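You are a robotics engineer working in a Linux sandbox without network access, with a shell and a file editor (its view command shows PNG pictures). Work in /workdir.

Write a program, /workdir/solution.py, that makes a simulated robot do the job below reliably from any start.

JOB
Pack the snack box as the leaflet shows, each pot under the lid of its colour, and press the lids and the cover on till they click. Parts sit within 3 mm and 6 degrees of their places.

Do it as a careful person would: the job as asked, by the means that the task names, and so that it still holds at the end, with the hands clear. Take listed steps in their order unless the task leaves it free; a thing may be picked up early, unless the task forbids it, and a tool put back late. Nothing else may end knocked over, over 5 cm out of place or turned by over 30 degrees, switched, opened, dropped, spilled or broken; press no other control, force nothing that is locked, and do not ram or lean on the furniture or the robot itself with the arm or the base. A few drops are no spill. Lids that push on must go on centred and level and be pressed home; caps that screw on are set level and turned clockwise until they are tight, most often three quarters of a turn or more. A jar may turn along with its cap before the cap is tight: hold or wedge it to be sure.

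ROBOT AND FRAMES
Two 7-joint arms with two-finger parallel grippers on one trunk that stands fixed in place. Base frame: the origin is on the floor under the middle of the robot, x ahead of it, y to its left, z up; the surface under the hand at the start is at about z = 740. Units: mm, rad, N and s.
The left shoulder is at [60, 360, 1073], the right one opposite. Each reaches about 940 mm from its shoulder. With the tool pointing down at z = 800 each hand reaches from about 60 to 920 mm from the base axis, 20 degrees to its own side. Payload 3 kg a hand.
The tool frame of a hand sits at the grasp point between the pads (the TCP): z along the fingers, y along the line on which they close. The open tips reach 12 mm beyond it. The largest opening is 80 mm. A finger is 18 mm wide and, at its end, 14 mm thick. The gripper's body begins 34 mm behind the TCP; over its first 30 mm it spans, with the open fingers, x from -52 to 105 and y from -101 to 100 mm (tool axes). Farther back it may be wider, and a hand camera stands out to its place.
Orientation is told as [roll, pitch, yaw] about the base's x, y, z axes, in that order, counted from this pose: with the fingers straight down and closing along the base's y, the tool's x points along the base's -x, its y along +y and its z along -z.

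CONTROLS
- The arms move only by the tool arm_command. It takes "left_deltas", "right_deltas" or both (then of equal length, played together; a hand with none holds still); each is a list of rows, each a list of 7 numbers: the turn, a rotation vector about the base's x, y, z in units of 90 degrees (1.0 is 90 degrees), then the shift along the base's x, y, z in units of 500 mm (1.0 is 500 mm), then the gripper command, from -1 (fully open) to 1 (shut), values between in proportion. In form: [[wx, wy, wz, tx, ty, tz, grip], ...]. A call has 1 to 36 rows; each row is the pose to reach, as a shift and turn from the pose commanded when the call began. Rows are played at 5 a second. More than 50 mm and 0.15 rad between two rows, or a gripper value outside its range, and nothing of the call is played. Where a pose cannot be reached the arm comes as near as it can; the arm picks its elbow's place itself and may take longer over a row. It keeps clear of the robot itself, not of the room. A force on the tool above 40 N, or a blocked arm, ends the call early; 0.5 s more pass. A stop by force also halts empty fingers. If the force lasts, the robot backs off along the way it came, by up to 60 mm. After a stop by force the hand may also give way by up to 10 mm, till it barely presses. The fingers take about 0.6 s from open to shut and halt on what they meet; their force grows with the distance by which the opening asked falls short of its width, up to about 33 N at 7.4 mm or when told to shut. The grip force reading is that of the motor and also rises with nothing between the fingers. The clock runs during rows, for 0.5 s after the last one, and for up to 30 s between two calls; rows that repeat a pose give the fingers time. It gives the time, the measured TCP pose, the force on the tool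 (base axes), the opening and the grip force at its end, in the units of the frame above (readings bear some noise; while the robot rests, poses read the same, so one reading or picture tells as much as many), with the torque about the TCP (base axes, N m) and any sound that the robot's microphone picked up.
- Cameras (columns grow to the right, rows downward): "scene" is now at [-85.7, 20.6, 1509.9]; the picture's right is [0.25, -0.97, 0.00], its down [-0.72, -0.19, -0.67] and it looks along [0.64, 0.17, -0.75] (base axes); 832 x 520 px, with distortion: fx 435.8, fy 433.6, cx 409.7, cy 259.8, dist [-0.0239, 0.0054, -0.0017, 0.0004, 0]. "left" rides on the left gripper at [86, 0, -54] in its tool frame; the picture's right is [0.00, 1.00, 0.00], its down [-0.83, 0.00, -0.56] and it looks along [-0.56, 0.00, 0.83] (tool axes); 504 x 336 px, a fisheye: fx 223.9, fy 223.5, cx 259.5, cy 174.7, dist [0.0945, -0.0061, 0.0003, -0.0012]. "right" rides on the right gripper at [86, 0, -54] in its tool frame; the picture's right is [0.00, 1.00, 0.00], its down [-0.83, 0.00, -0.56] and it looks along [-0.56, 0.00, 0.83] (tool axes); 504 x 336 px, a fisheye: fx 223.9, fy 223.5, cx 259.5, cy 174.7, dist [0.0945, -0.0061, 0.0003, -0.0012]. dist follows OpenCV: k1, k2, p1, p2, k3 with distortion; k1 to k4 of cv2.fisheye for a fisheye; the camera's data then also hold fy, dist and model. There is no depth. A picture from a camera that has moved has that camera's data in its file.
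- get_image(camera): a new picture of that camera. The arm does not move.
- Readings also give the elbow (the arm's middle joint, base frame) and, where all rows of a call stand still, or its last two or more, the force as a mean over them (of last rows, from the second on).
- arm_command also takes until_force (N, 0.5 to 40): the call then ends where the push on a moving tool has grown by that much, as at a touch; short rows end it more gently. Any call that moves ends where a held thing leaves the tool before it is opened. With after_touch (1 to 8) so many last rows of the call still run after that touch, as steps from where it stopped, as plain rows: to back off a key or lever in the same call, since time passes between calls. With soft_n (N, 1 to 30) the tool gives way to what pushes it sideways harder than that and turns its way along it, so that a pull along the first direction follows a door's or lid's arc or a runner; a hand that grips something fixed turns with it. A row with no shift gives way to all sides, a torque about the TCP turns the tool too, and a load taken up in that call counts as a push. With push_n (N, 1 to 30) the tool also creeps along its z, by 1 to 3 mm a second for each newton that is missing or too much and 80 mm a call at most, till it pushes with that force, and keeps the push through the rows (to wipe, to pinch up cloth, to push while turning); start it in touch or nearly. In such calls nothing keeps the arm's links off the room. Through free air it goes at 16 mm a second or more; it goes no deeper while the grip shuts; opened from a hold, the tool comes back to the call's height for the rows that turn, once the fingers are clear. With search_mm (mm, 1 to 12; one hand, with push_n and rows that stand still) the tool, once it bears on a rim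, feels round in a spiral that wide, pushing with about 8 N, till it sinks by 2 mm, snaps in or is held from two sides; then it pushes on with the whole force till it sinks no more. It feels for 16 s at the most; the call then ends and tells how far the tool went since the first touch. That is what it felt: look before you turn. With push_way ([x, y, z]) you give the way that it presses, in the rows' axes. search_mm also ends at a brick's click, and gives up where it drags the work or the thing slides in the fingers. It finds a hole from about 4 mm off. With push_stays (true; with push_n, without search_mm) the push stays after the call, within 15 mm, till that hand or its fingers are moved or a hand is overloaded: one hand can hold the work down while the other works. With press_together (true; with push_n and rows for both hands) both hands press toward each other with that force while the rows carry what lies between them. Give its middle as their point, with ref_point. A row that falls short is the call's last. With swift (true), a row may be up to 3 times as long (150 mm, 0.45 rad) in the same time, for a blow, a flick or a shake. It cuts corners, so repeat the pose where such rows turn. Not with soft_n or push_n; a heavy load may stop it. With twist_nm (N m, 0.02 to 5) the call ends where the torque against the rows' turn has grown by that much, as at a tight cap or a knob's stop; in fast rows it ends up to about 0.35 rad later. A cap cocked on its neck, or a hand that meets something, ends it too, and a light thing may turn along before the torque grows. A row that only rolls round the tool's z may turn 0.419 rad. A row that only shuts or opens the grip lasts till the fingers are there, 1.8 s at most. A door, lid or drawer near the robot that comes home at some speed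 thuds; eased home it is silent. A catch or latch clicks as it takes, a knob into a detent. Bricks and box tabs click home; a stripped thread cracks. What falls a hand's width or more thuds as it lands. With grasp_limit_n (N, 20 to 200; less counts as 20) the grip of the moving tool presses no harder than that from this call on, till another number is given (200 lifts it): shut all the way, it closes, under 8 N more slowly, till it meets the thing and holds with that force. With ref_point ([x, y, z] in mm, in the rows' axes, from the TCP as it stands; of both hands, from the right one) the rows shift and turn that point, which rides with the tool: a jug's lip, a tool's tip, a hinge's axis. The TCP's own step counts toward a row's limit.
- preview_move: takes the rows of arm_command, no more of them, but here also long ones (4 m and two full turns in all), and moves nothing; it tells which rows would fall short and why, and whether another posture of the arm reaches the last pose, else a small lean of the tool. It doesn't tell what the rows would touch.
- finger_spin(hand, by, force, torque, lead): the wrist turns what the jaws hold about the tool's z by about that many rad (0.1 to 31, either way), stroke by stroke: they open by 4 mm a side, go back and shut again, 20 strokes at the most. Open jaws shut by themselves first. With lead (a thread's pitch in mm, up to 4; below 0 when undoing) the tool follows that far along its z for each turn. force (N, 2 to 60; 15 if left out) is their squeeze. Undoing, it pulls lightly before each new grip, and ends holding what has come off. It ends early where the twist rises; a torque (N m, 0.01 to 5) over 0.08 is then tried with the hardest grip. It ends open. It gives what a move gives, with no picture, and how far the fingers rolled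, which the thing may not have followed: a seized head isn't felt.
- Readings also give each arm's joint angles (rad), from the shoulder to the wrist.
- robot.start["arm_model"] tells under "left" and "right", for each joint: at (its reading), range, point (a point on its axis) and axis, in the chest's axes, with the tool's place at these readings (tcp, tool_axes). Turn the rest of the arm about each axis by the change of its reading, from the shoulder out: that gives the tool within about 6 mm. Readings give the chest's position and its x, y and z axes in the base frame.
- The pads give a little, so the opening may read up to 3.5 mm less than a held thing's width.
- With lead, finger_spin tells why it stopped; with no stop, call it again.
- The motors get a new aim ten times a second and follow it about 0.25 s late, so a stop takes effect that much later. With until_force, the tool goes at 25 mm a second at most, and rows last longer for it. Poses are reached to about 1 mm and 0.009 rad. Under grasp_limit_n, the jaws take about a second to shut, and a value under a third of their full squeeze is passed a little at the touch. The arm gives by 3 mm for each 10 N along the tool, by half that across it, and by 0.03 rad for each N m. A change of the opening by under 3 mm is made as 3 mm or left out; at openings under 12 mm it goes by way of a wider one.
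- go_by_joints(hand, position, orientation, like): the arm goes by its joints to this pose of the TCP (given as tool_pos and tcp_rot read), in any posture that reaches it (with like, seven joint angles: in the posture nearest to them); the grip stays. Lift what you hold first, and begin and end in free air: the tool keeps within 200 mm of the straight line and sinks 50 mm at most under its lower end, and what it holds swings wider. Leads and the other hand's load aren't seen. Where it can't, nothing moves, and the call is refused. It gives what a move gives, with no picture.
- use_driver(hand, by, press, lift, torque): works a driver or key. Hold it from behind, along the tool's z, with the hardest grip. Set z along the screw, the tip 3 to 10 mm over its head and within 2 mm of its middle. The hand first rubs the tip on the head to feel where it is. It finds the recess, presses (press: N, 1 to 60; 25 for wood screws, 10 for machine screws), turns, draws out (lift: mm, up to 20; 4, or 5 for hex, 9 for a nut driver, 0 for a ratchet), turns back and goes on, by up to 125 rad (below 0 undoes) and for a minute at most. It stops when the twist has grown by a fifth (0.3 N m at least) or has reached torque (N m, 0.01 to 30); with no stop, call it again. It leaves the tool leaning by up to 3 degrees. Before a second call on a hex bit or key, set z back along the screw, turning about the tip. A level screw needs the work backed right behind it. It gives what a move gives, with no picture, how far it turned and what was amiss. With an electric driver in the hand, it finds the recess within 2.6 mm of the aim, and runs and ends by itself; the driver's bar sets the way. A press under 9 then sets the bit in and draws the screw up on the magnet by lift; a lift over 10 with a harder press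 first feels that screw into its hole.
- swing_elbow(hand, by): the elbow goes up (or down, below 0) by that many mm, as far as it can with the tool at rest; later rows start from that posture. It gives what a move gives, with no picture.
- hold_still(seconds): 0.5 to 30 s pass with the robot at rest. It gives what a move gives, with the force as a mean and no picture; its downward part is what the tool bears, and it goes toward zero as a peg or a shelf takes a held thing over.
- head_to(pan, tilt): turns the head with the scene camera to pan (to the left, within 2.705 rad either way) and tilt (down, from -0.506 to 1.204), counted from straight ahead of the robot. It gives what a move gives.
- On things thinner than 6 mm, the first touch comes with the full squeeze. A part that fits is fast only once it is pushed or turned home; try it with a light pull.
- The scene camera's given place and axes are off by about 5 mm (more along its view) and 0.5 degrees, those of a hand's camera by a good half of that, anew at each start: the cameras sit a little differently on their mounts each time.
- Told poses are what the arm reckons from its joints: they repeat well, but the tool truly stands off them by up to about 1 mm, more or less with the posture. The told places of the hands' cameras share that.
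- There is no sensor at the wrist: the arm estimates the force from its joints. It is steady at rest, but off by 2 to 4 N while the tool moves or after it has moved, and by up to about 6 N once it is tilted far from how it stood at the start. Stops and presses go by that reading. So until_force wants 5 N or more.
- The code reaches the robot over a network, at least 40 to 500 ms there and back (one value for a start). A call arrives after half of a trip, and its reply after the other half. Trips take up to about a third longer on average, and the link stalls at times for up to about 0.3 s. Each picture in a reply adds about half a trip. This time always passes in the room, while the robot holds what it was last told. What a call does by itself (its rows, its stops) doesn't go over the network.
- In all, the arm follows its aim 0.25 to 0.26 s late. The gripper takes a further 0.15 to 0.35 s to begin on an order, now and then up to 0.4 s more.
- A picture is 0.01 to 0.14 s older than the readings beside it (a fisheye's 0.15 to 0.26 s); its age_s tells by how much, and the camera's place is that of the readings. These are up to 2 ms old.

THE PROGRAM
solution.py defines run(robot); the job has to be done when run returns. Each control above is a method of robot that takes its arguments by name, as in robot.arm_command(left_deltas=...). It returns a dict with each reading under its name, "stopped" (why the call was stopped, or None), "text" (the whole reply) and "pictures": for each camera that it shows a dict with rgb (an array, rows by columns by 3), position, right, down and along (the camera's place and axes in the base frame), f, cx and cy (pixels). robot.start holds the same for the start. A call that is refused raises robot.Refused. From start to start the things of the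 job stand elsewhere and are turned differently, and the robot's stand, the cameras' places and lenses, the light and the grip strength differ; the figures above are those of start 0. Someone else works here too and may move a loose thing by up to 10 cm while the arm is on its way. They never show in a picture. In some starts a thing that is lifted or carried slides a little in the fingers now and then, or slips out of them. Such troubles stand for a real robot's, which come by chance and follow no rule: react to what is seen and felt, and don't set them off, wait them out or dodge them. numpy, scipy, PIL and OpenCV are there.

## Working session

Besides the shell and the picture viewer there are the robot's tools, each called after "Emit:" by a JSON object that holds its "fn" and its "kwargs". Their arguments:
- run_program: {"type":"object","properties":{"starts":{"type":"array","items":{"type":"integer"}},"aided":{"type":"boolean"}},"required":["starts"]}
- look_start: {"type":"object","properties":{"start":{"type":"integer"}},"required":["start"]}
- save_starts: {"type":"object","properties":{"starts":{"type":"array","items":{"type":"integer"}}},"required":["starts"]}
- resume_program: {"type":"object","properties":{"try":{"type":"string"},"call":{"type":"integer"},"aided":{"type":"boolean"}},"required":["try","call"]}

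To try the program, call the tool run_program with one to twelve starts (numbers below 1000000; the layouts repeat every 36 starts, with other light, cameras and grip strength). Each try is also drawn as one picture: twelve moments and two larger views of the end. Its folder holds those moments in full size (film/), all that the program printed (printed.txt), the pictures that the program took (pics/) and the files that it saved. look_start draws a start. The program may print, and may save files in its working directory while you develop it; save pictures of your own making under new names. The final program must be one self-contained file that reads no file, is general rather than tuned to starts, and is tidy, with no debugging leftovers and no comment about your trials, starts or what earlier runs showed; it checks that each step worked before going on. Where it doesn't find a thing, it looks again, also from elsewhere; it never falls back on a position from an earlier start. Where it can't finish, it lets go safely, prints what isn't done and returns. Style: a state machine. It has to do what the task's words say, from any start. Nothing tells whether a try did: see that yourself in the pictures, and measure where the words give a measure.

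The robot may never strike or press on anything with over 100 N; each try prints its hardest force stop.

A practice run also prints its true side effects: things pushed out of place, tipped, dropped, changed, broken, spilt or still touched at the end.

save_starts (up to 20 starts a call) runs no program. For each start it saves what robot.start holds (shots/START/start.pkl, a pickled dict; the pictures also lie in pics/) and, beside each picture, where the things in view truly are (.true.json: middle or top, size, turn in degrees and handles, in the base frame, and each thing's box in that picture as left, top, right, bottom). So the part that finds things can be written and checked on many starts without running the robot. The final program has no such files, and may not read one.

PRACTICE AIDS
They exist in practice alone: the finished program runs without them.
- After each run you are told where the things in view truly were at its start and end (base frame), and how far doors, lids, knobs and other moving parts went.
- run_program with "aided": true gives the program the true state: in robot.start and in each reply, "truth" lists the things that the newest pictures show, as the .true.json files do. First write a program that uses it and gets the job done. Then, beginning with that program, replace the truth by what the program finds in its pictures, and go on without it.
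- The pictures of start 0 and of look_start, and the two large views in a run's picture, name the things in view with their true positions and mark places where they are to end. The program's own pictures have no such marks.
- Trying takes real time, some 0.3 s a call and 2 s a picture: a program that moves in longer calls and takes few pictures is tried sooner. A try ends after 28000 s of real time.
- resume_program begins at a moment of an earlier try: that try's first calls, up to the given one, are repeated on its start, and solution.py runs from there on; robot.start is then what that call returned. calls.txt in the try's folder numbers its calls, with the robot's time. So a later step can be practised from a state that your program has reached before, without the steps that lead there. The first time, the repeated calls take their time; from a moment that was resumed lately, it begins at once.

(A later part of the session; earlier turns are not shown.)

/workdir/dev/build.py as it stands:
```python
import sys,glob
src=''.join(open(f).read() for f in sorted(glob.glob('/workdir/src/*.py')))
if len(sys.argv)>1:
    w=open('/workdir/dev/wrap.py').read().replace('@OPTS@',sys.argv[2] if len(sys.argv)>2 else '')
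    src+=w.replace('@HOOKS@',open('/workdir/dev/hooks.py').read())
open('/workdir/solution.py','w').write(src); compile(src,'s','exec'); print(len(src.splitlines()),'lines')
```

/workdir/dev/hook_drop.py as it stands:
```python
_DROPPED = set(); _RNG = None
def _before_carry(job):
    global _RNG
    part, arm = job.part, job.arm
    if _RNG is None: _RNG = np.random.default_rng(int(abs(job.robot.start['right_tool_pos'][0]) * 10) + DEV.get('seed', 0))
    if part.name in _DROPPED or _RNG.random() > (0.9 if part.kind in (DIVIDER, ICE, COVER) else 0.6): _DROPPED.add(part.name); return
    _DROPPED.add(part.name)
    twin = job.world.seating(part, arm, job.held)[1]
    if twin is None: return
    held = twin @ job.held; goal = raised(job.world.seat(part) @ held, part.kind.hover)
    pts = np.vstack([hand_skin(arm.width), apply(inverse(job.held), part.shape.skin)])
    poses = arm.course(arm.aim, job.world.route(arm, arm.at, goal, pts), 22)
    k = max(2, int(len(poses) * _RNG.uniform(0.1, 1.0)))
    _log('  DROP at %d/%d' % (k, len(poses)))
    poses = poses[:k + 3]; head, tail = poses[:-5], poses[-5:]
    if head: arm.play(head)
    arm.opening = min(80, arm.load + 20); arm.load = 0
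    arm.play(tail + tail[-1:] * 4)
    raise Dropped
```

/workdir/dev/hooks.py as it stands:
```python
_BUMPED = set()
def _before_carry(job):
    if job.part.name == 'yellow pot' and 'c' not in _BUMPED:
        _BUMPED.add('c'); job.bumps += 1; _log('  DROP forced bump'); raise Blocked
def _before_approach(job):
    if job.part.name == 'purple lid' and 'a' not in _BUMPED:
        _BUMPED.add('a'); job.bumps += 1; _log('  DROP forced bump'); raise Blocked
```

```bash
cd /workdir && sed -n '/^INSERT green lid/,/^PLAN yellow lid/p' runs/039_start141/log.txt | cut -c1-150; echo; sed -n '/^INSERT purple lid/,/^STAGE purple lid/p' runs/039_start20/log.txt | cut -c1-150 | head -12
```

```text
INSERT green lid right #313 t817
   fit green lid v[96] s0.90 n150 moved [0.1 -0.8 0.1] err [0.3 -0.6 0.7] tilt 0/0 
   fit green lid v[96] s0.89 n150 moved [0.1 -0.8 0.2] err [0.3 -0.6 0.8] tilt 0/0 
   fit green lid v[96] s0.93 n153 moved [0.2 -0.9 0.1] err [0.4 -0.8 0.8] tilt 0/0 
   fit box v[96] s0.63 n108 moved [-0.4 0.1 -0.2] err [-0.5 -0.3 -1.0] yaw -0.9 tilt 0/0 
   fit green pot v[96] s0.84 n64 moved [0.8 -0.8 -0.0] err [-0.1 -0.9 -1.1] tilt 1/0 
    #315 r 6 d [0.7 0.4 -33.4] -> [519.8 111.0 811.1] F [0.3 -0.3 1.6] w 54.6 J [0.8 0.7 0.1]  
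    #316 r 18 d [0.1 -0.0 -24.1] -> [520.4 111.8 796.2] F [-1.0 -1.2 2.4] w 54.6 J [0.7 0.7 0.1] STOP row 13 the force on the tool changed b 
  LOW 2.5
    #317 r 4 d [-0.5 -0.7 1.5] -> [519.7 110.9 797.2] F [-0.1 0.1 1.8] w 54.6 J [0.7 0.7 0.1]  
    #318 r 7 d [0.0 0.0 0.0] -> [519.7 110.9 797.2] F [-0.5 0.0 1.8] w 60.6 J [0.7 0.7 0.1]  
    #319 r 7 d [0.0 0.0 40.0] -> [519.3 110.2 837.3] F [0.9 -0.7 0.4] w 60.6 J [0.7 0.6 0.1]  
PRESS green lid right #319 t828
    #320 r 7 d [0.0 0.0 0.0] -> [519.3 110.3 837.4] F [0.8 -0.6 0.4] w 0.0 J [0.7 0.6 0.1]  
    #321 r 5 d [0.5 -1.5 -25.4] -> [520.1 108.8 812.0] F [-0.9 -1.4 1.4] w 0.0 J [0.7 0.7 0.1]  
    #322 r 10 d [-0.0 0.1 -15.0] -> [520.8 109.5 805.0] F [-1.5 -1.0 1.7] w 0.0 J [0.7 0.7 0.1] STOP row 7  the force on the tool changed b 
  LOW 2.9
    #323 r 3 d [-0.8 -0.6 -2.5] -> [519.9 108.8 804.8] F [0.2 -0.5 6.1] w 0.0 J [0.7 0.7 0.1]  
    #324 r 3 d [-0.4 -0.2 -2.5] -> [520.0 108.8 804.7] F [-0.2 -1.0 9.4] w 0.0 J [0.7 0.7 0.1]  
    #325 r 3 d [-0.4 -0.2 -2.5] -> [519.7 109.1 804.6] F [0.2 -1.2 12.6] w 0.0 J [0.7 0.7 0.1]  
    #326 r 3 d [-0.3 -0.4 -2.5] -> [520.2 108.9 803.4] F [-0.2 -0.6 15.0] w 0.0 J [0.7 0.7 0.1]  {'heard': 'snap'}
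    #327 r 11 d [1.8 1.5 50.0] -> [519.7 109.0 844.5] F [-0.1 -1.9 1.6] w 0.0 J [0.7 0.6 0.1]  
CHECK green lid right #327 t842
    #328 r 5 d [0.0 0.0 5.6] -> [519.8 109.2 849.9] F [-0.1 -1.1 0.1] w 0.0 J [0.7 0.6 0.1]  
    #330 r 15 d [0.1 0.2 0.0] -> [520.1 109.1 850.8] F [-0.5 -1.3 0.3] w 0.0 J [0.9 0.6 -0.2]  
   fit box v[97, 98] s0.63 n222 moved [0.6 -0.1 -0.3] err [0.1 -0.4 -1.2] yaw -0.3 tilt 0/0 
   fit green lid v[97, 98] s0.96 n217 moved [-1.6 1.9 1.5] err [-1.2 -1.3 0.1] tilt 0/0 
   fit green lid v[97, 98] s0.95 n216 moved [-1.6 1.8 1.8] err [-1.3 -1.4 0.4] tilt 1/0 
  RESULT green lid False misfit 0.82 seen [-1.3 2.1 0.0] true [0.1 2.9 0.0] yaw 0 tilt 0
NEXT green lid right #331 t848
PLAN green lid right #331 t848
    #332 r 21 d [-119.9 -629.2 149.7] -> [399.6 -520.1 999.7] F [0.0 0.2 -0.2] w 0.0 J [0.2 -0.5 -0.6]  
  pick PACK left c2 lean0 slack279 open70 [-2.1 2.1 14.0]
APPROACH green lid left #332 t877
    #333 l 16 d [116.3 -407.6 -146.4] -> [516.1 112.4 853.4] F [-0.4 -0.2 -1.3] w 69.6 J [1.1 0.3 -0.6]  
   fit box v[99] s0.87 n141 moved [-0.7 -1.1 0.2] err [-0.7 -1.6 -1.0] yaw -0.7 tilt 0/0 
   fit green lid v[99] s0.97 n104 moved [1.0 -0.5 0.1] err [-0.3 -1.8 -1.3] tilt 0/0 
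GRASP green lid left #334 t896
    #335 l 3 d [1.0 -0.4 -9.8] -> [517.4 112.8 843.5] F [-1.1 0.1 -1.0] w 69.6 J [1.1 0.4 -0.6]  
    #336 l 12 d [-0.0 -0.2 -49.9] -> [517.3 112.1 793.4] F [-1.0 -0.1 -1.6] w 69.6 J [1.0 0.5 -0.5]  
  LOW -0.3
   fit green lid v[100] s0.86 n92 moved [-0.4 0.2 0.3] err [-0.6 -1.6 -1.0] tilt 0/0 
    #338 l 3 d [-0.4 0.1 0.3] -> [517.2 112.0 793.5] F [-0.9 -0.3 -1.6] w 69.6 J [1.0 0.5 -0.5]  
    #339 l 7 d [0.0 0.0 0.0] -> [517.4 111.9 794.7] F [-1.1 -0.2 1.0] w 54.3 J [1.0 0.5 -0.5]  
NUDGE green lid left #339 t905
    #340 l 3 d [0.0 0.0 3.0] -> [517.1 112.2 797.2] F [0.2 0.8 -2.0] w 54.3 J [1.0 0.5 -0.5]  
    #341 l 3 d [0.6 -2.7 -0.8] -> [517.1 109.6 796.0] F [0.3 0.3 -1.6] w 54.3 J [1.0 0.5 -0.5]  
    #342 l 6 d [0.1 -0.1 -7.9] -> [516.8 109.9 794.7] F [-0.8 -0.2 -1.4] w 54.3 J [1.0 0.5 -0.5] STOP row 3  the force on the tool changed b 
  LOW 1.4
    #343 l 7 d [0.0 0.0 0.0] -> [517.3 109.8 794.8] F [-0.5 -0.3 -0.8] w 61.2 J [1.0 0.5 -0.5]  
    #344 l 7 d [0.0 0.0 40.0] -> [517.4 109.4 834.4] F [-0.4 0.3 -1.6] w 61.2 J [1.1 0.4 -0.5]  
CHECK green lid left #344 t913
    #345 l 5 d [0.4 -0.4 15.4] -> [517.7 109.2 850.0] F [-0.1 0.8 -1.4] w 61.2 J [1.1 0.4 -0.6]  
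    #347 l 15 d [0.2 -0.2 0.0] -> [518.1 109.2 849.9] F [-1.0 0.6 -1.7] w 61.2 J [0.9 0.3 -0.3]  
   fit box v[101, 102] s0.88 n257 moved [0.1 0.1 0.4] err [-0.5 -1.5 -0.7] yaw -0.6 tilt 0/0 
   fit green lid v[101, 102] s0.98 n191 moved [-3.5 -2.3 1.9] err [-0.6 -0.4 1.1] tilt 1/0 
   fit green lid v[101, 102] s0.98 n193 moved [-3.5 -2.2 2.0] err [-0.6 -0.3 1.2] tilt 1/0 
  RESULT green lid False misfit 1.38 seen [-3.8 -1.8 0.0] true [-3.8 -2.6 0.0] yaw 0 tilt 0
NEXT green lid left #348 t918
PLAN green lid left #348 t918
  pick PACK left c2 lean1 slack276 open70 [0.0 -0.0 14.0]
APPROACH green lid left #348 t918
    #349 l 16 d [-1.4 -3.5 4.2] -> [516.9 105.1 854.4] F [0.3 -0.2 -1.0] w 69.3 J [1.1 0.4 -0.6]  
   fit box v[103] s0.89 n123 moved [-0.3 0.3 0.1] err [-0.8 -1.2 -0.5] yaw -0.7 tilt 0/0 
   fit green lid v[103] s0.99 n102 moved [1.0 -0.8 0.1] err [0.5 -1.2 -0.7] tilt 1/0 
GRASP green lid left #350 t924
    #351 l 3 d [0.9 -0.6 -9.9] -> [517.8 105.3 844.1] F [0.4 0.9 -1.2] w 69.3 J [1.1 0.4 -0.6]  
    #352 l 12 d [-0.1 -0.1 -49.9] -> [517.6 105.0 794.3] F [0.2 -0.7 -1.3] w 69.3 J [1.0 0.5 -0.5]  
  LOW -0.0
   fit green lid v[104] s0.93 n88 moved [-0.5 0.5 0.3] err [0.0 -0.6 -0.4] tilt 1/0 
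    #354 l 3 d [-0.5 0.5 0.3] -> [517.6 104.9 794.3] F [0.1 -0.6 -1.3] w 69.3 J [1.0 0.5 -0.5]  
    #355 l 7 d [0.0 0.0 0.0] -> [517.3 104.9 795.3] F [-0.8 0.6 1.3] w 54.6 J [1.0 0.5 -0.5]  
NUDGE green lid left #355 t932
    #356 l 3 d [0.0 0.0 3.0] -> [517.3 105.1 797.3] F [-0.5 0.6 -2.0] w 54.6 J [1.0 0.5 -0.5]  
    #357 l 3 d [3.1 2.6 -0.5] -> [520.6 108.2 797.0] F [-1.0 -1.5 -2.1] w 54.6 J [1.0 0.5 -0.5]  
    #358 l 6 d [-0.1 -0.1 -8.0] -> [520.8 108.1 795.5] F [-0.2 -0.4 -1.2] w 54.6 J [1.0 0.5 -0.5] STOP row 3  the force on the tool changed b 
  LOW 1.4
    #359 l 7 d [0.0 0.0 0.0] -> [520.8 108.1 795.5] F [-0.2 -0.9 -1.4] w 60.6 J [1.0 0.5 -0.5]  
    #360 l 7 d [0.0 0.0 40.0] -> [520.3 107.8 835.9] F [-1.4 -0.5 -1.9] w 60.6 J [1.1 0.4 -0.5]  
CHECK green lid left #360 t941
    #361 l 5 d [-0.4 -0.2 14.9] -> [519.8 107.5 850.4] F [-0.9 0.9 -1.1] w 60.6 J [1.1 0.4 -0.6]  
    #363 l 15 d [-0.4 -0.2 0.0] -> [519.6 107.5 850.1] F [-0.3 -0.6 -2.5] w 60.6 J [0.9 0.3 -0.3]  
   fit box v[105, 106] s0.90 n262 moved [0.4 -0.0 0.2] err [-0.4 -1.2 -0.4] yaw -0.6 tilt 0/0 
   fit green lid v[105, 106] s0.95 n225 moved [-0.9 0.6 1.4] err [-0.9 -0.3 0.9] tilt 1/0 
   fit green lid v[105, 106] s0.95 n223 moved [-0.9 0.6 1.5] err [-0.9 -0.2 1.0] tilt 1/0 
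  RESULT green lid True misfit 0.37 seen [-0.8 0.7 0.0] true [-0.4 -0.1 0.0] yaw 0 tilt 0
NEXT green lid left #364 t946
PLAN yellow lid left #364 t946

INSERT purple lid right #367 t1217
   fit purple lid v[107] s0.24 n125 moved [-0.4 -0.0 0.1] err [0.2 -0.8 0.7] tilt 1/0 
   fit purple lid v[107] s0.20 n131 moved [0.0 0.2 0.5] err [0.6 -0.6 1.2] tilt 1/0 
   fit purple lid v[107] s0.36 n130 moved [0.6 0.6 -0.7] err [1.6 0.1 0.0] tilt 5/0 
STAGE purple lid right #368 t1217
INSERT purple lid left #396 t1360
   fit purple lid v[116] s0.63 n118 moved [0.3 0.3 0.2] err [1.2 -0.4 1.0] tilt 0/0 
   fit purple lid v[116] s0.64 n129 moved [0.5 0.4 0.6] err [1.3 -0.3 1.4] tilt 0/0 
   fit purple lid v[116] s0.64 n129 moved [0.6 0.5 0.5] err [1.5 -0.2 1.3] tilt 1/0 
   fit box v[116] s0.80 n122 moved [-0.1 0.4 -0.1] err [-0.1 -0.3 -0.6] yaw 0.4 tilt 0/0 
   fit purple pot v[116] s0.52 n61 moved [-0.4 0.5 0.0] err [-0.7 -0.0 -0.8] tilt 1/0 
    #398 l 6 d [-1.0 0.7 -33.1] -> [536.1 212.6 810.9] F [0.3 1.4 1.2] w 54.0 J [-0.2 0.4 0.4]  
```

```bash
cd /workdir && cp dev/hook_drop.py dev/hooks.py && python3 dev/build.py dev "seed=7" && cd dev && time python3 plan36.py 2>&1 | grep -c "NONE\|NOSPOT"
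```

```text
2118 lines
0
real	2m48.720s
user	2m48.978s
sys	0m0.111s
```

Emit:
{"fn": "run_program", "kwargs": {"starts": [3,29,35,13], "aided": true}}

```text
start 3: the program ran to its end; ended at 3216 s after 1276 calls; force stops 0; side effects: none; picture: runs/040_start3/film.png
truly, at the start (base frame, mm): teal snack box middle [589.0, 126.0, 757.0], turned 25.0 degrees; white divider middle [798.0, 63.0, 759.0], turned -107.0 degrees; yellow divider middle [840.0, 50.0, 759.0], turned -107.0 degrees; ice pack middle [810.0, 287.0, 763.0], turned -40.0 degrees; green toddler spoon middle [798.0, 454.0, 746.0], turned 148.0 degrees; orange toddler fork middle [929.0, 386.0, 746.0], turned 143.0 degrees; red snack pot middle [491.0, -48.0, 762.0], turned 77.0 degrees; green snack pot middle [433.0, -183.0, 762.0], turned 145.0 degrees; yellow snack pot middle [559.0, -340.0, 762.0], turned 100.0 degrees; purple snack pot middle [595.0, -140.0, 762.0], turned 23.0 degrees; red pot lid middle [714.0, -163.0, 745.0], turned -179.0 degrees; green pot lid middle [719.0, -43.0, 745.0], turned -107.0 degrees; yellow pot lid middle [754.0, -310.0, 745.0], turned -152.0 degrees; purple pot lid middle [596.0, -441.0, 745.0], turned -172.0 degrees; snack box cover middle [589.0, 383.0, 776.0], turned -90.0 degrees
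truly, at the end (base frame, mm): teal snack box middle [585.0, 124.0, 757.0], turned 25.0 degrees; white divider middle [541.0, 103.0, 759.0], turned 25.0 degrees; yellow divider middle [541.0, 104.0, 759.0], turned -65.0 degrees; ice pack middle [614.0, 138.0, 767.0], turned 25.0 degrees; green toddler spoon middle [644.0, 149.0, 774.0], turned 25.0 degrees; orange toddler fork middle [673.0, 164.0, 774.0], turned 24.0 degrees; red snack pot middle [497.0, 119.0, 766.0], turned 144.0 degrees; green snack pot middle [558.0, 147.0, 766.0], turned 140.0 degrees; yellow snack pot middle [525.0, 63.0, 766.0], turned 149.0 degrees; purple snack pot middle [585.0, 89.0, 766.0], turned 7.0 degrees; red pot lid middle [497.0, 119.0, 786.0], turned 11.0 degrees; green pot lid middle [558.0, 147.0, 786.0], turned -131.0 degrees; yellow pot lid middle [525.0, 63.0, 786.0], turned -146.0 degrees; purple pot lid middle [585.0, 89.0, 786.0], turned -146.0 degrees; snack box cover middle [585.0, 124.0, 795.0], turned -155.0 degrees
The box is packed and closed.

start 29: the program ran to its end; ended at 970 s after 417 calls; force stops 0; side effects: none; picture: runs/040_start29/film.png
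truly, at the start (base frame, mm): teal snack box middle [603.0, 48.0, 757.0], turned -90.0 degrees; white divider middle [729.0, 6.0, 759.0], turned -92.0 degrees; yellow divider middle [773.0, 5.0, 759.0], turned -92.0 degrees; ice pack middle [724.0, 244.0, 763.0], turned 4.0 degrees; green toddler spoon middle [801.0, 216.0, 746.0], turned -176.0 degrees; orange toddler fork middle [834.0, 390.0, 746.0], turned -30.0 degrees; red snack pot middle [470.0, -88.0, 762.0], turned -2.0 degrees; green snack pot middle [440.0, -379.0, 762.0], turned 172.0 degrees; yellow snack pot middle [766.0, -129.0, 762.0], turned -96.0 degrees; purple snack pot middle [755.0, -251.0, 762.0], turned -5.0 degrees; red pot lid middle [547.0, -358.0, 745.0], turned -61.0 degrees; green pot lid middle [658.0, -136.0, 745.0], turned 55.0 degrees; yellow pot lid middle [573.0, -125.0, 745.0], turned -94.0 degrees; purple pot lid middle [547.0, -243.0, 745.0], turned -78.0 degrees; snack box cover middle [619.0, 356.0, 776.0], turned 91.0 degrees; small drainer middle [751.0, 6.0, 746.0], turned -92.0 degrees
truly, at the end (base frame, mm): teal snack box middle [603.0, 50.0, 757.0], turned -89.0 degrees; white divider middle [602.0, 100.0, 759.0], turned -89.0 degrees; yellow divider middle [603.0, 100.0, 759.0], turned 1.0 degrees; ice pack middle [705.0, 223.0, 764.0], turned -5.0 degrees; green toddler spoon middle [801.0, 216.0, 746.0], turned -176.0 degrees; orange toddler fork middle [834.0, 390.0, 746.0], turned -30.0 degrees; red snack pot middle [470.0, -88.0, 762.0], turned -2.0 degrees; green snack pot middle [440.0, -379.0, 762.0], turned 172.0 degrees; yellow snack pot middle [766.0, -129.0, 762.0], turned -96.0 degrees; purple snack pot middle [755.0, -251.0, 762.0], turned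 -5.0 degrees; red pot lid middle [547.0, -358.0, 745.0], turned -61.0 degrees; green pot lid middle [658.0, -136.0, 745.0], turned 55.0 degrees; yellow pot lid middle [573.0, -125.0, 745.0], turned -94.0 degrees; purple pot lid middle [547.0, -243.0, 745.0], turned -78.0 degrees; snack box cover middle [616.0, 356.0, 776.0], turned 90.0 degrees
Giving up: the ice pack can't be put in its place
Not in place: ice pack, spoon, fork, red pot, green pot, yellow pot, purple pot, red lid, green lid, yellow lid, purple lid, cover

start 35: the program ran to its end; ended at 2286 s after 969 calls; force stops 0; side effects: none; picture: runs/040_start35/film.png
truly, at the start (base frame, mm): teal snack box middle [506.0, 14.0, 757.0], turned 48.0 degrees; white divider middle [697.0, 53.0, 759.0], turned -102.0 degrees; yellow divider middle [740.0, 44.0, 759.0], turned -102.0 degrees; ice pack middle [701.0, 241.0, 763.0], turned 16.0 degrees; green toddler spoon middle [735.0, 442.0, 746.0], turned 36.0 degrees; orange toddler fork middle [843.0, 311.0, 746.0], turned 153.0 degrees; red snack pot middle [450.0, -174.0, 762.0], turned 172.0 degrees; green snack pot middle [377.0, -293.0, 762.0], turned 114.0 degrees; yellow snack pot middle [479.0, -386.0, 762.0], turned -39.0 degrees; purple snack pot middle [598.0, -189.0, 762.0], turned -151.0 degrees; red pot lid middle [840.0, -364.0, 745.0], turned 171.0 degrees; green pot lid middle [728.0, -237.0, 745.0], turned 19.0 degrees; yellow pot lid middle [724.0, -355.0, 745.0], turned 140.0 degrees; purple pot lid middle [531.0, -294.0, 745.0], turned 105.0 degrees; snack box cover middle [446.0, 255.0, 776.0], turned 179.0 degrees; small drainer middle [719.0, 48.0, 746.0], turned -102.0 degrees
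truly, at the end (base frame, mm): teal snack box middle [505.0, 10.0, 757.0], turned 48.0 degrees; white divider middle [472.0, -27.0, 759.0], turned -132.0 degrees; yellow divider middle [472.0, -27.0, 759.0], turned -42.0 degrees; ice pack middle [526.0, 33.0, 767.0], turned 48.0 degrees; green toddler spoon middle [548.0, 57.0, 774.0], turned 48.0 degrees; orange toddler fork middle [569.0, 81.0, 774.0], turned -132.0 degrees; red snack pot middle [427.0, -30.0, 766.0], turned -82.0 degrees; green snack pot middle [471.0, 18.0, 766.0], turned 84.0 degrees; yellow snack pot middle [475.0, -71.0, 766.0], turned 26.0 degrees; purple snack pot middle [516.0, -24.0, 766.0], turned -21.0 degrees; red pot lid middle [427.0, -30.0, 786.0], turned -105.0 degrees; green pot lid middle [471.0, 18.0, 786.0], turned 60.0 degrees; yellow pot lid middle [475.0, -71.0, 786.0], turned -168.0 degrees; purple pot lid middle [516.0, -24.0, 786.0], turned 137.0 degrees; snack box cover middle [505.0, 10.0, 795.0], turned -132.0 degrees
The box is packed and closed.

start 13: the program ran to its end; ended at 1508 s after 606 calls; force stops 0; side effects: none; picture: runs/040_start13/film.png
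truly, at the start (base frame, mm): teal snack box middle [649.0, 12.0, 757.0], turned -87.0 degrees; white divider middle [779.0, 50.0, 759.0], turned -77.0 degrees; yellow divider middle [822.0, 60.0, 759.0], turned -77.0 degrees; ice pack middle [633.0, 223.0, 763.0], turned -105.0 degrees; green toddler spoon middle [901.0, 325.0, 746.0], turned -14.0 degrees; orange toddler fork middle [816.0, 300.0, 746.0], turned 179.0 degrees; red snack pot middle [516.0, 110.0, 762.0], turned 166.0 degrees; green snack pot middle [567.0, -220.0, 762.0], turned 130.0 degrees; yellow snack pot middle [515.0, -93.0, 762.0], turned 99.0 degrees; purple snack pot middle [803.0, -104.0, 762.0], turned 55.0 degrees; red pot lid middle [702.0, -231.0, 745.0], turned -159.0 degrees; green pot lid middle [417.0, -225.0, 745.0], turned -13.0 degrees; yellow pot lid middle [834.0, -344.0, 745.0], turned 162.0 degrees; purple pot lid middle [563.0, -421.0, 745.0], turned 68.0 degrees; snack box cover middle [645.0, 418.0, 776.0], turned 114.0 degrees; small drainer middle [801.0, 55.0, 746.0], turned -77.0 degrees
truly, at the end (base frame, mm): teal snack box middle [649.0, 14.0, 757.0], turned -87.0 degrees; white divider middle [646.0, 63.0, 759.0], turned -87.0 degrees; yellow divider middle [646.0, 64.0, 759.0], turned 3.0 degrees; ice pack middle [649.0, -17.0, 767.0], turned -87.0 degrees; green toddler spoon middle [653.0, -50.0, 774.0], turned -87.0 degrees; orange toddler fork middle [696.0, 19.0, 769.0], turned -126.0 degrees; red snack pot middle [516.0, 110.0, 762.0], turned 166.0 degrees; green snack pot middle [567.0, -220.0, 762.0], turned 130.0 degrees; yellow snack pot middle [515.0, -93.0, 762.0], turned 99.0 degrees; purple snack pot middle [803.0, -104.0, 762.0], turned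 55.0 degrees; red pot lid middle [702.0, -231.0, 745.0], turned -159.0 degrees; green pot lid middle [417.0, -225.0, 745.0], turned -13.0 degrees; yellow pot lid middle [834.0, -344.0, 745.0], turned 162.0 degrees; purple pot lid middle [563.0, -421.0, 745.0], turned 68.0 degrees; snack box cover middle [645.0, 418.0, 776.0], turned 114.0 degrees
Giving up: the fork can't be put in its place
Not in place: fork, red pot, green pot, yellow pot, purple pot, red lid, green lid, yellow lid, purple lid, cover
```

```bash
cd /workdir && python3 dev/sum.py 040 && grep -n "^[A-Z]\|pick\|locate\|DROP\|LOW" runs/040_start29/log.txt | sed -n '/PLAN ice/,$p' | grep -v "^[0-9]*:\(APPROACH\|PLAN\|FIND\)" | cut -c1-130 | head -70
```

```text
040_start13 
  wd: sur PAl 0 DROP rec fin PAl 0 ins -0 -0 0.08 
  yd: see PAllean8 0 DROP rec fin loc+89/90 loc+89/90 see PAllean30 -0 han ins 30 14 -0 -1 0.06 
  ip: PAl -1 DROP rec fin loc+90/90 loc+90/90 see PAl -0 han unw sta unw 0 fin loc+ PAr -0 ins -0 0.28 
  spo: STllean41 1 sta 0 fin loc+ PAl 0 DROP rec fin loc+3/5 loc+5/5 PArlean5 0 ins 1 0.41 
  for: see PAl 0 DROP rec fin loc+23/24 loc+25/24 DRl dra -12 fin loc+23/24 loc+24/24 DRl dra -12 fin loc+23/24 loc+24/24 DRl dra -12 fin loc+23/24 loc+24/24 DRl dra -12 fin loc+24/24 loc+24/24 DRl dra -11 fin loc+24/24 loc+24/24 DRl dra -12 fin loc+24/24 loc+24/24 DRl dra -12 fin loc+24/24 loc+24/24 DRl dra -12 fin loc+24/24 loc+24/24 DRl dra -12 fin unw loc+24/24 loc+24/24 DRl dra -11 fin loc+24/24 loc+24/24 DRl dr
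040_start29 
  wd: sur PAl -0 DROP rec fin PArlean14 0 han unw ins -0 -0 0.07 
  yd: see PAllean15 -0 DROP rec fin loc+84/83 loc+84/83 see PAllean19 0 han unw ins 4 4 0.15 
  ip: PAl -0 DROP rec fin loc+36/35 loc+36/35 see DRl fin loc+36/35 loc+36/35 DRl fin loc+36/35 loc+36/35 DRl fin loc+35/35 loc+36/35 PAllean36 fin loc+36/35 loc+36/35 PAllean36 fin loc+36/35 loc+36/35 DRl fin loc+36/35 loc+36/35 DRl fin loc+36/35 loc+36/35 DRl fin loc+36/35 loc+36/35 DRl fin loc+36/35 loc+36/35 DRl fin loc+36/35 loc+36/35 PAllean36 fin loc+36/35 loc+36/35 DRl fin loc+36/35 loc+36/35 DRl fin loc+36/3
040_start3 
  wd: sur PAllean4 0 DROP rec fin PAl 0 han unw ins 25 3 3 0.18 
  yd: see unw PArlean30 0 DROP rec fin loc+0/0 loc+0/0 see PAl -0 ins 2 1 0.08 
  ip: PAl 0 DROP rec fin loc+0/0 loc+0/0 see PAl 0 ins 0 0.24 
  spo: PAl -0 DROP rec fin loc+0/0 loc+0/0 see PAl -0 ins 3 BAD 0.58 PAl 17 17 fin loc+164/0 loc+5/0 PAllean5 18 18 fin loc+158/0 loc+8/0 PAllean8 4 4 fin loc+15/0 loc+7/0 PAllean7 19 19 fin loc+159/0 loc+3/0 PAllean3 18 18 fin loc+159/0 loc+1/0 PAllean1 18 17 fin loc+160/0 loc+6/0 STllean16 19 19 fin loc+8/0 loc+3/0 
  for: STllean41 fin loc+ STllean41 -0 sta 0 fin loc+ PAl 0 DROP rec fin loc+0/0 loc+0/0 see PAl -0 ins 1 0.07 
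  rp: PAr 0 DROP rec fin loc+85/86 loc+85/86 see PArlean33 0 han unw rec han rec han rec han rec han unw rec han rec han rec han rec han unw rec han rec han sta unw -1 fin loc+ see PAr -0 ins 1 0.38 
  pp: PAr 0 SLIP rec fin loc+0/0 loc+0/0 see unw PAr -0 DROP rec fin loc+85/86 loc+85/86 see PAr -0 han unw sta -1 fin loc+ PAr 0 SLIP rec fin loc+0/0 loc+0/0 see unw PAr -0 ins 1 0.20 
  rl: PAr 0 DROP rec fin loc+46/48 loc+47/48 see STrlean7 unw 0 sta 2 fin loc+0/0 loc+0/0 FEr fee 1 PAl -0 ins 2 pre 2 snap@22.6 unw BAD 0.75 PAllean1 -0 nud 1 BAD 0.90 PAllean2 0 nud 1 0.44 
  gl: PAr -0 DROP rec fin loc+3/2 loc+2/2 FEl unw fee -1 PAllean2 -0 ins 3 pre 2 snap@11.5 0.42 
  yl: see PAr -0 ins 5 pre 2 snap@17.2 BAD 0.85 PAllean1 -0 nud -0 0.57 
  pl: PAr -0 DROP rec fin loc+0/0 loc+0/0 see FEr fee 1 PAr 0 ins 2 pre 1 snap@17.0 unw BAD 0.87 PAllean1 -0 nud 0 0.27 
  cov: see PAl -0 DROP rec fin loc+12/12 loc+12/12 see PAllean12 0 ins 9 pre 2 snap@18.0 0.06 
  Non: fin real 2647 cpu 170
040_start35 
  wd: sur PAl -0 DROP rec fin PAl -0 ins 21 0 0 0.06 
  yd: see PAllean4 -0 DROP rec fin loc+0/0 loc+0/0 PAl 0 ins -1 -1 0.28 
  ip: see PAl -0 DROP rec fin loc+0/0 loc+0/0 see PAl -0 ins 22 0 0.38 
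  spo: PAl 0 DROP rec fin loc+0/0 loc+0/0 see PAl 0 ins 2 BAD 0.69 PAl 19 19 fin unw loc+4/0 loc+1/0 PAllean1 19 19 fin loc+4/0 loc+2/0 PAllean2 19 19 fin loc+3/0 loc+2/0 PAllean2 18 2 ins 1 0.44 
  for: PAl 0 DROP rec fin loc+90/90 loc+90/90 see PAl -0 han sta 0 fin loc+ PAl 0 ins -0 0.27 
  rp: PAr 0 DROP rec fin loc+180/180 loc+180/180 see PAr -0 han sta -1 fin loc+ PAl 0 ins 1 0.64 
  gp: PAl -0 DROP rec fin loc+180/180 loc+180/180 see PAr 0 han sta unw -0 fin loc+ PAl -0 ins 1 0.85 
  yp: PAr 0 DROP rec fin loc+0/0 unw loc+0/0 see PAr -0 ins 1 0.73 
  pp: PAr 0 DROP rec fin loc+0/0 loc+0/0 see PAr -0 ins 0 0.74 
  gl: PAr -0 ins 2 pre 3 snap@20.1 BAD 0.58 PAllean1 1 nud -0 BAD 0.61 PAllean1 0 nud 1 0.38 
  yl: PAr -0 ins 3 pre 3 snap@25.0 unw BAD 1.11 PArlean1 -0 nud 0 BAD 1.24 PArlean1 -0 nud 0 BAD 0.66 PArlean1 -0 nud 1 0.42 
  pl: PAr fin loc+ PAr 0 ins 2 pre 3 snap@18.9 0.55 
  cov: see INSPECT purple lid False misfit 0.78 true [-1.1 2.2 0.0] yaw 0 tilt 0 
  pl: unw PArlean1 0 nud 0 0.28 
  cov: see PAl -0 DROP rec fin unw loc+18/18 loc+19/18 PAllean19 -0 sta -1 fin loc+ see PAl -0 ins 8 pre 3 snap@19.3 0.18 
  Non: fin real 1904 cpu 118
236:  pick PACK left c2 lean0 slack118 open44 [-20.0 0.0 42.5]
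240:GRASP ice pack left #178 t438
243:  LOW -0.2
248:CARRY ice pack left #184 t449
249:  DROP at 5/18
252:RECOVER ice pack left #186 t453
259:   locate ice pack True tumbled [0.41 0.41 0.41 0.40 0.41 0.41 0.40 0.41 0.37 0.37 0.42 0.83 0.40 0.83 0.55 0.84 0.84 0.84 0.3
263:   locate ice pack True tumbled [0.42 0.42 0.42 0.42 0.43 0.43 0.41 0.42 0.36 0.43 0.44 0.43 0.46 0.72 0.45 0.72 0.73 0.41 0.1
265:INSPECT ice pack left #200 t483
273:NEXT ice pack left #206 t496
275:  pick DRAG left c1 lean0 slack140 open0 [0.2 20.7 51.7]
283:   locate ice pack True tumbled [0.43 0.40 0.40 0.43 0.44 0.41 0.34 0.21 0.21 0.44 0.71 0.58 0.57 0.56 0.72 0.62 0.72 0.35 0.5
287:   locate ice pack True tumbled [0.33 0.33 0.37 0.34 0.38 0.34 0.37 0.30 0.23 0.29 0.48 0.46 0.73 0.72 0.73 0.72 0.73 0.39 0.1
289:  pick DRAG left c1 lean0 slack140 open0 [0.3 20.8 51.7]
297:   locate ice pack True tumbled [0.41 0.40 0.41 0.40 0.41 0.40 0.40 0.40 0.21 0.22 0.72 0.72 0.54 0.74 0.55 0.55 0.54 0.52 0.7
301:   locate ice pack True tumbled [0.44 0.41 0.43 0.43 0.45 0.44 0.43 0.42 0.37 0.37 0.44 0.42 0.46 0.71 0.71 0.46 0.72 0.35 0.3
303:  pick DRAG left c1 lean0 slack140 open0 [0.2 20.7 51.7]
311:   locate ice pack True tumbled [0.41 0.41 0.40 0.40 0.41 0.41 0.40 0.40 0.23 0.23 0.73 0.72 0.56 0.73 0.57 0.58 0.58 0.57 0.5
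315:   locate ice pack True tumbled [0.35 0.34 0.32 0.35 0.34 0.36 0.34 0.28 0.34 0.29 0.44 0.42 0.43 0.72 0.73 0.72 0.74 0.37 0.3
317:  pick PACK left c11 lean36 slack221 open44 [42.0 0.0 42.5]
325:   locate ice pack True tumbled [0.40 0.40 0.40 0.39 0.40 0.39 0.39 0.40 0.22 0.22 0.74 0.55 0.74 0.57 0.74 0.73 0.74 0.57 0.7
329:   locate ice pack True tumbled [0.37 0.44 0.43 0.46 0.40 0.38 0.45 0.35 0.45 0.37 0.42 0.43 0.50 0.72 0.48 0.72 0.73 0.37 0.3
331:  pick PACK left c11 lean36 slack221 open44 [42.0 0.0 42.5]
339:   locate ice pack True tumbled [0.42 0.42 0.41 0.42 0.41 0.40 0.33 0.22 0.22 0.40 0.72 0.58 0.72 0.60 0.74 0.58 0.75 0.58 0.7
343:   locate ice pack True tumbled [0.44 0.43 0.43 0.44 0.43 0.43 0.36 0.42 0.37 0.30 0.40 0.41 0.46 0.73 0.46 0.73 0.74 0.34 0.1
345:  pick DRAG left c1 lean0 slack140 open0 [0.2 20.7 51.7]
353:   locate ice pack True tumbled [0.42 0.38 0.43 0.42 0.38 0.39 0.41 0.42 0.22 0.22 0.72 0.73 0.58 0.74 0.73 0.59 0.51 0.59 0.4
357:   locate ice pack True tumbled [0.44 0.43 0.42 0.44 0.41 0.44 0.43 0.35 0.35 0.28 0.45 0.40 0.73 0.48 0.71 0.72 0.73 0.46 0.2
359:  pick DRAG left c1 lean0 slack140 open0 [0.3 20.7 51.9]
367:   locate ice pack True tumbled [0.41 0.41 0.42 0.42 0.42 0.42 0.42 0.42 0.20 0.20 0.71 0.56 0.71 0.72 0.61 0.73 0.60 0.60 0.6
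371:   locate ice pack True tumbled [0.43 0.46 0.44 0.42 0.43 0.44 0.36 0.29 0.30 0.22 0.40 0.42 0.48 0.71 0.71 0.72 0.72 0.20 0.3
373:  pick DRAG left c1 lean0 slack140 open0 [0.2 20.8 51.6]
381:   locate ice pack True tumbled [0.42 0.42 0.43 0.42 0.41 0.41 0.42 0.42 0.22 0.22 0.73 0.57 0.72 0.75 0.73 0.75 0.57 0.75 0.5
385:   locate ice pack True tumbled [0.33 0.33 0.39 0.33 0.35 0.42 0.32 0.28 0.29 0.22 0.44 0.43 0.44 0.72 0.72 0.72 0.73 0.37 0.3
387:  pick DRAG left c1 lean0 slack140 open0 [0.3 20.8 51.9]
395:   locate ice pack True tumbled [0.39 0.40 0.40 0.41 0.40 0.40 0.40 0.40 0.22 0.22 0.71 0.49 0.71 0.71 0.73 0.53 0.72 0.57 0.5
399:   locate ice pack True tumbled [0.34 0.35 0.34 0.34 0.34 0.37 0.35 0.34 0.30 0.28 0.41 0.43 0.73 0.73 0.73 0.72 0.73 0.35 0.3
401:  pick DRAG left c1 lean0 slack140 open0 [0.2 20.7 51.7]
409:   locate ice pack True tumbled [0.42 0.41 0.41 0.41 0.42 0.41 0.41 0.41 0.22 0.22 0.72 0.56 0.72 0.73 0.59 0.38 0.56 0.56 0.5
413:   locate ice pack True tumbled [0.43 0.44 0.43 0.44 0.38 0.43 0.36 0.43 0.37 0.23 0.42 0.42 0.46 0.73 0.73 0.72 0.74 0.38 0.3
415:  pick PACK left c11 lean36 slack221 open44 [42.0 0.0 42.5]
423:   locate ice pack True tumbled [0.40 0.41 0.39 0.41 0.40 0.40 0.30 0.22 0.41 0.23 0.74 0.56 0.73 0.76 0.74 0.77 0.76 0.56 0.5
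427:   locate ice pack True tumbled [0.41 0.42 0.41 0.42 0.38 0.42 0.42 0.34 0.41 0.34 0.44 0.43 0.48 0.71 0.47 0.73 0.73 0.33 0.3
429:  pick DRAG left c1 lean0 slack140 open0 [0.2 20.7 51.7]
437:   locate ice pack True tumbled [0.38 0.38 0.39 0.39 0.37 0.39 0.32 0.23 0.38 0.22 0.73 0.73 0.56 0.75 0.51 0.55 0.58 0.72 0.5
441:   locate ice pack True tumbled [0.43 0.42 0.43 0.44 0.44 0.42 0.24 0.33 0.35 0.36 0.43 0.75 0.41 0.73 0.75 0.73 0.75 0.35 0.3
443:  pick DRAG left c1 lean0 slack140 open0 [0.2 20.7 51.8]
451:   locate ice pack True tumbled [0.40 0.39 0.39 0.39 0.40 0.39 0.32 0.24 0.40 0.39 0.75 0.58 0.75 0.75 0.75 0.76 0.54 0.49 0.5
455:   locate ice pack True tumbled [0.38 0.42 0.35 0.37 0.42 0.40 0.39 0.41 0.33 0.30 0.45 0.41 0.46 0.73 0.74 0.46 0.75 0.35 0.3
457:  pick PACK left c11 lean36 slack221 open44 [42.0 0.0 42.5]
465:   locate ice pack True tumbled [0.42 0.40 0.39 0.42 0.41 0.40 0.32 0.23 0.42 0.23 0.74 0.58 0.74 0.76 0.75 0.73 0.67 0.59 0.5
469:   locate ice pack True tumbled [0.42 0.42 0.35 0.42 0.41 0.39 0.41 0.41 0.25 0.33 0.45 0.44 0.73 0.73 0.75 0.76 0.42 0.34 0.1
471:  pick DRAG left c1 lean0 slack141 open0 [0.3 20.5 52.2]
479:   locate ice pack True tumbled [0.40 0.39 0.39 0.40 0.38 0.38 0.32 0.24 0.24 0.39 0.75 0.57 0.75 0.75 0.76 0.76 0.58 0.57 0.5
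483:   locate ice pack True tumbled [0.33 0.32 0.32 0.32 0.33 0.31 0.25 0.23 0.25 0.25 0.44 0.44 0.44 0.72 0.74 0.72 0.74 0.35 0.3
485:FINISH ice pack left #416 t964
```

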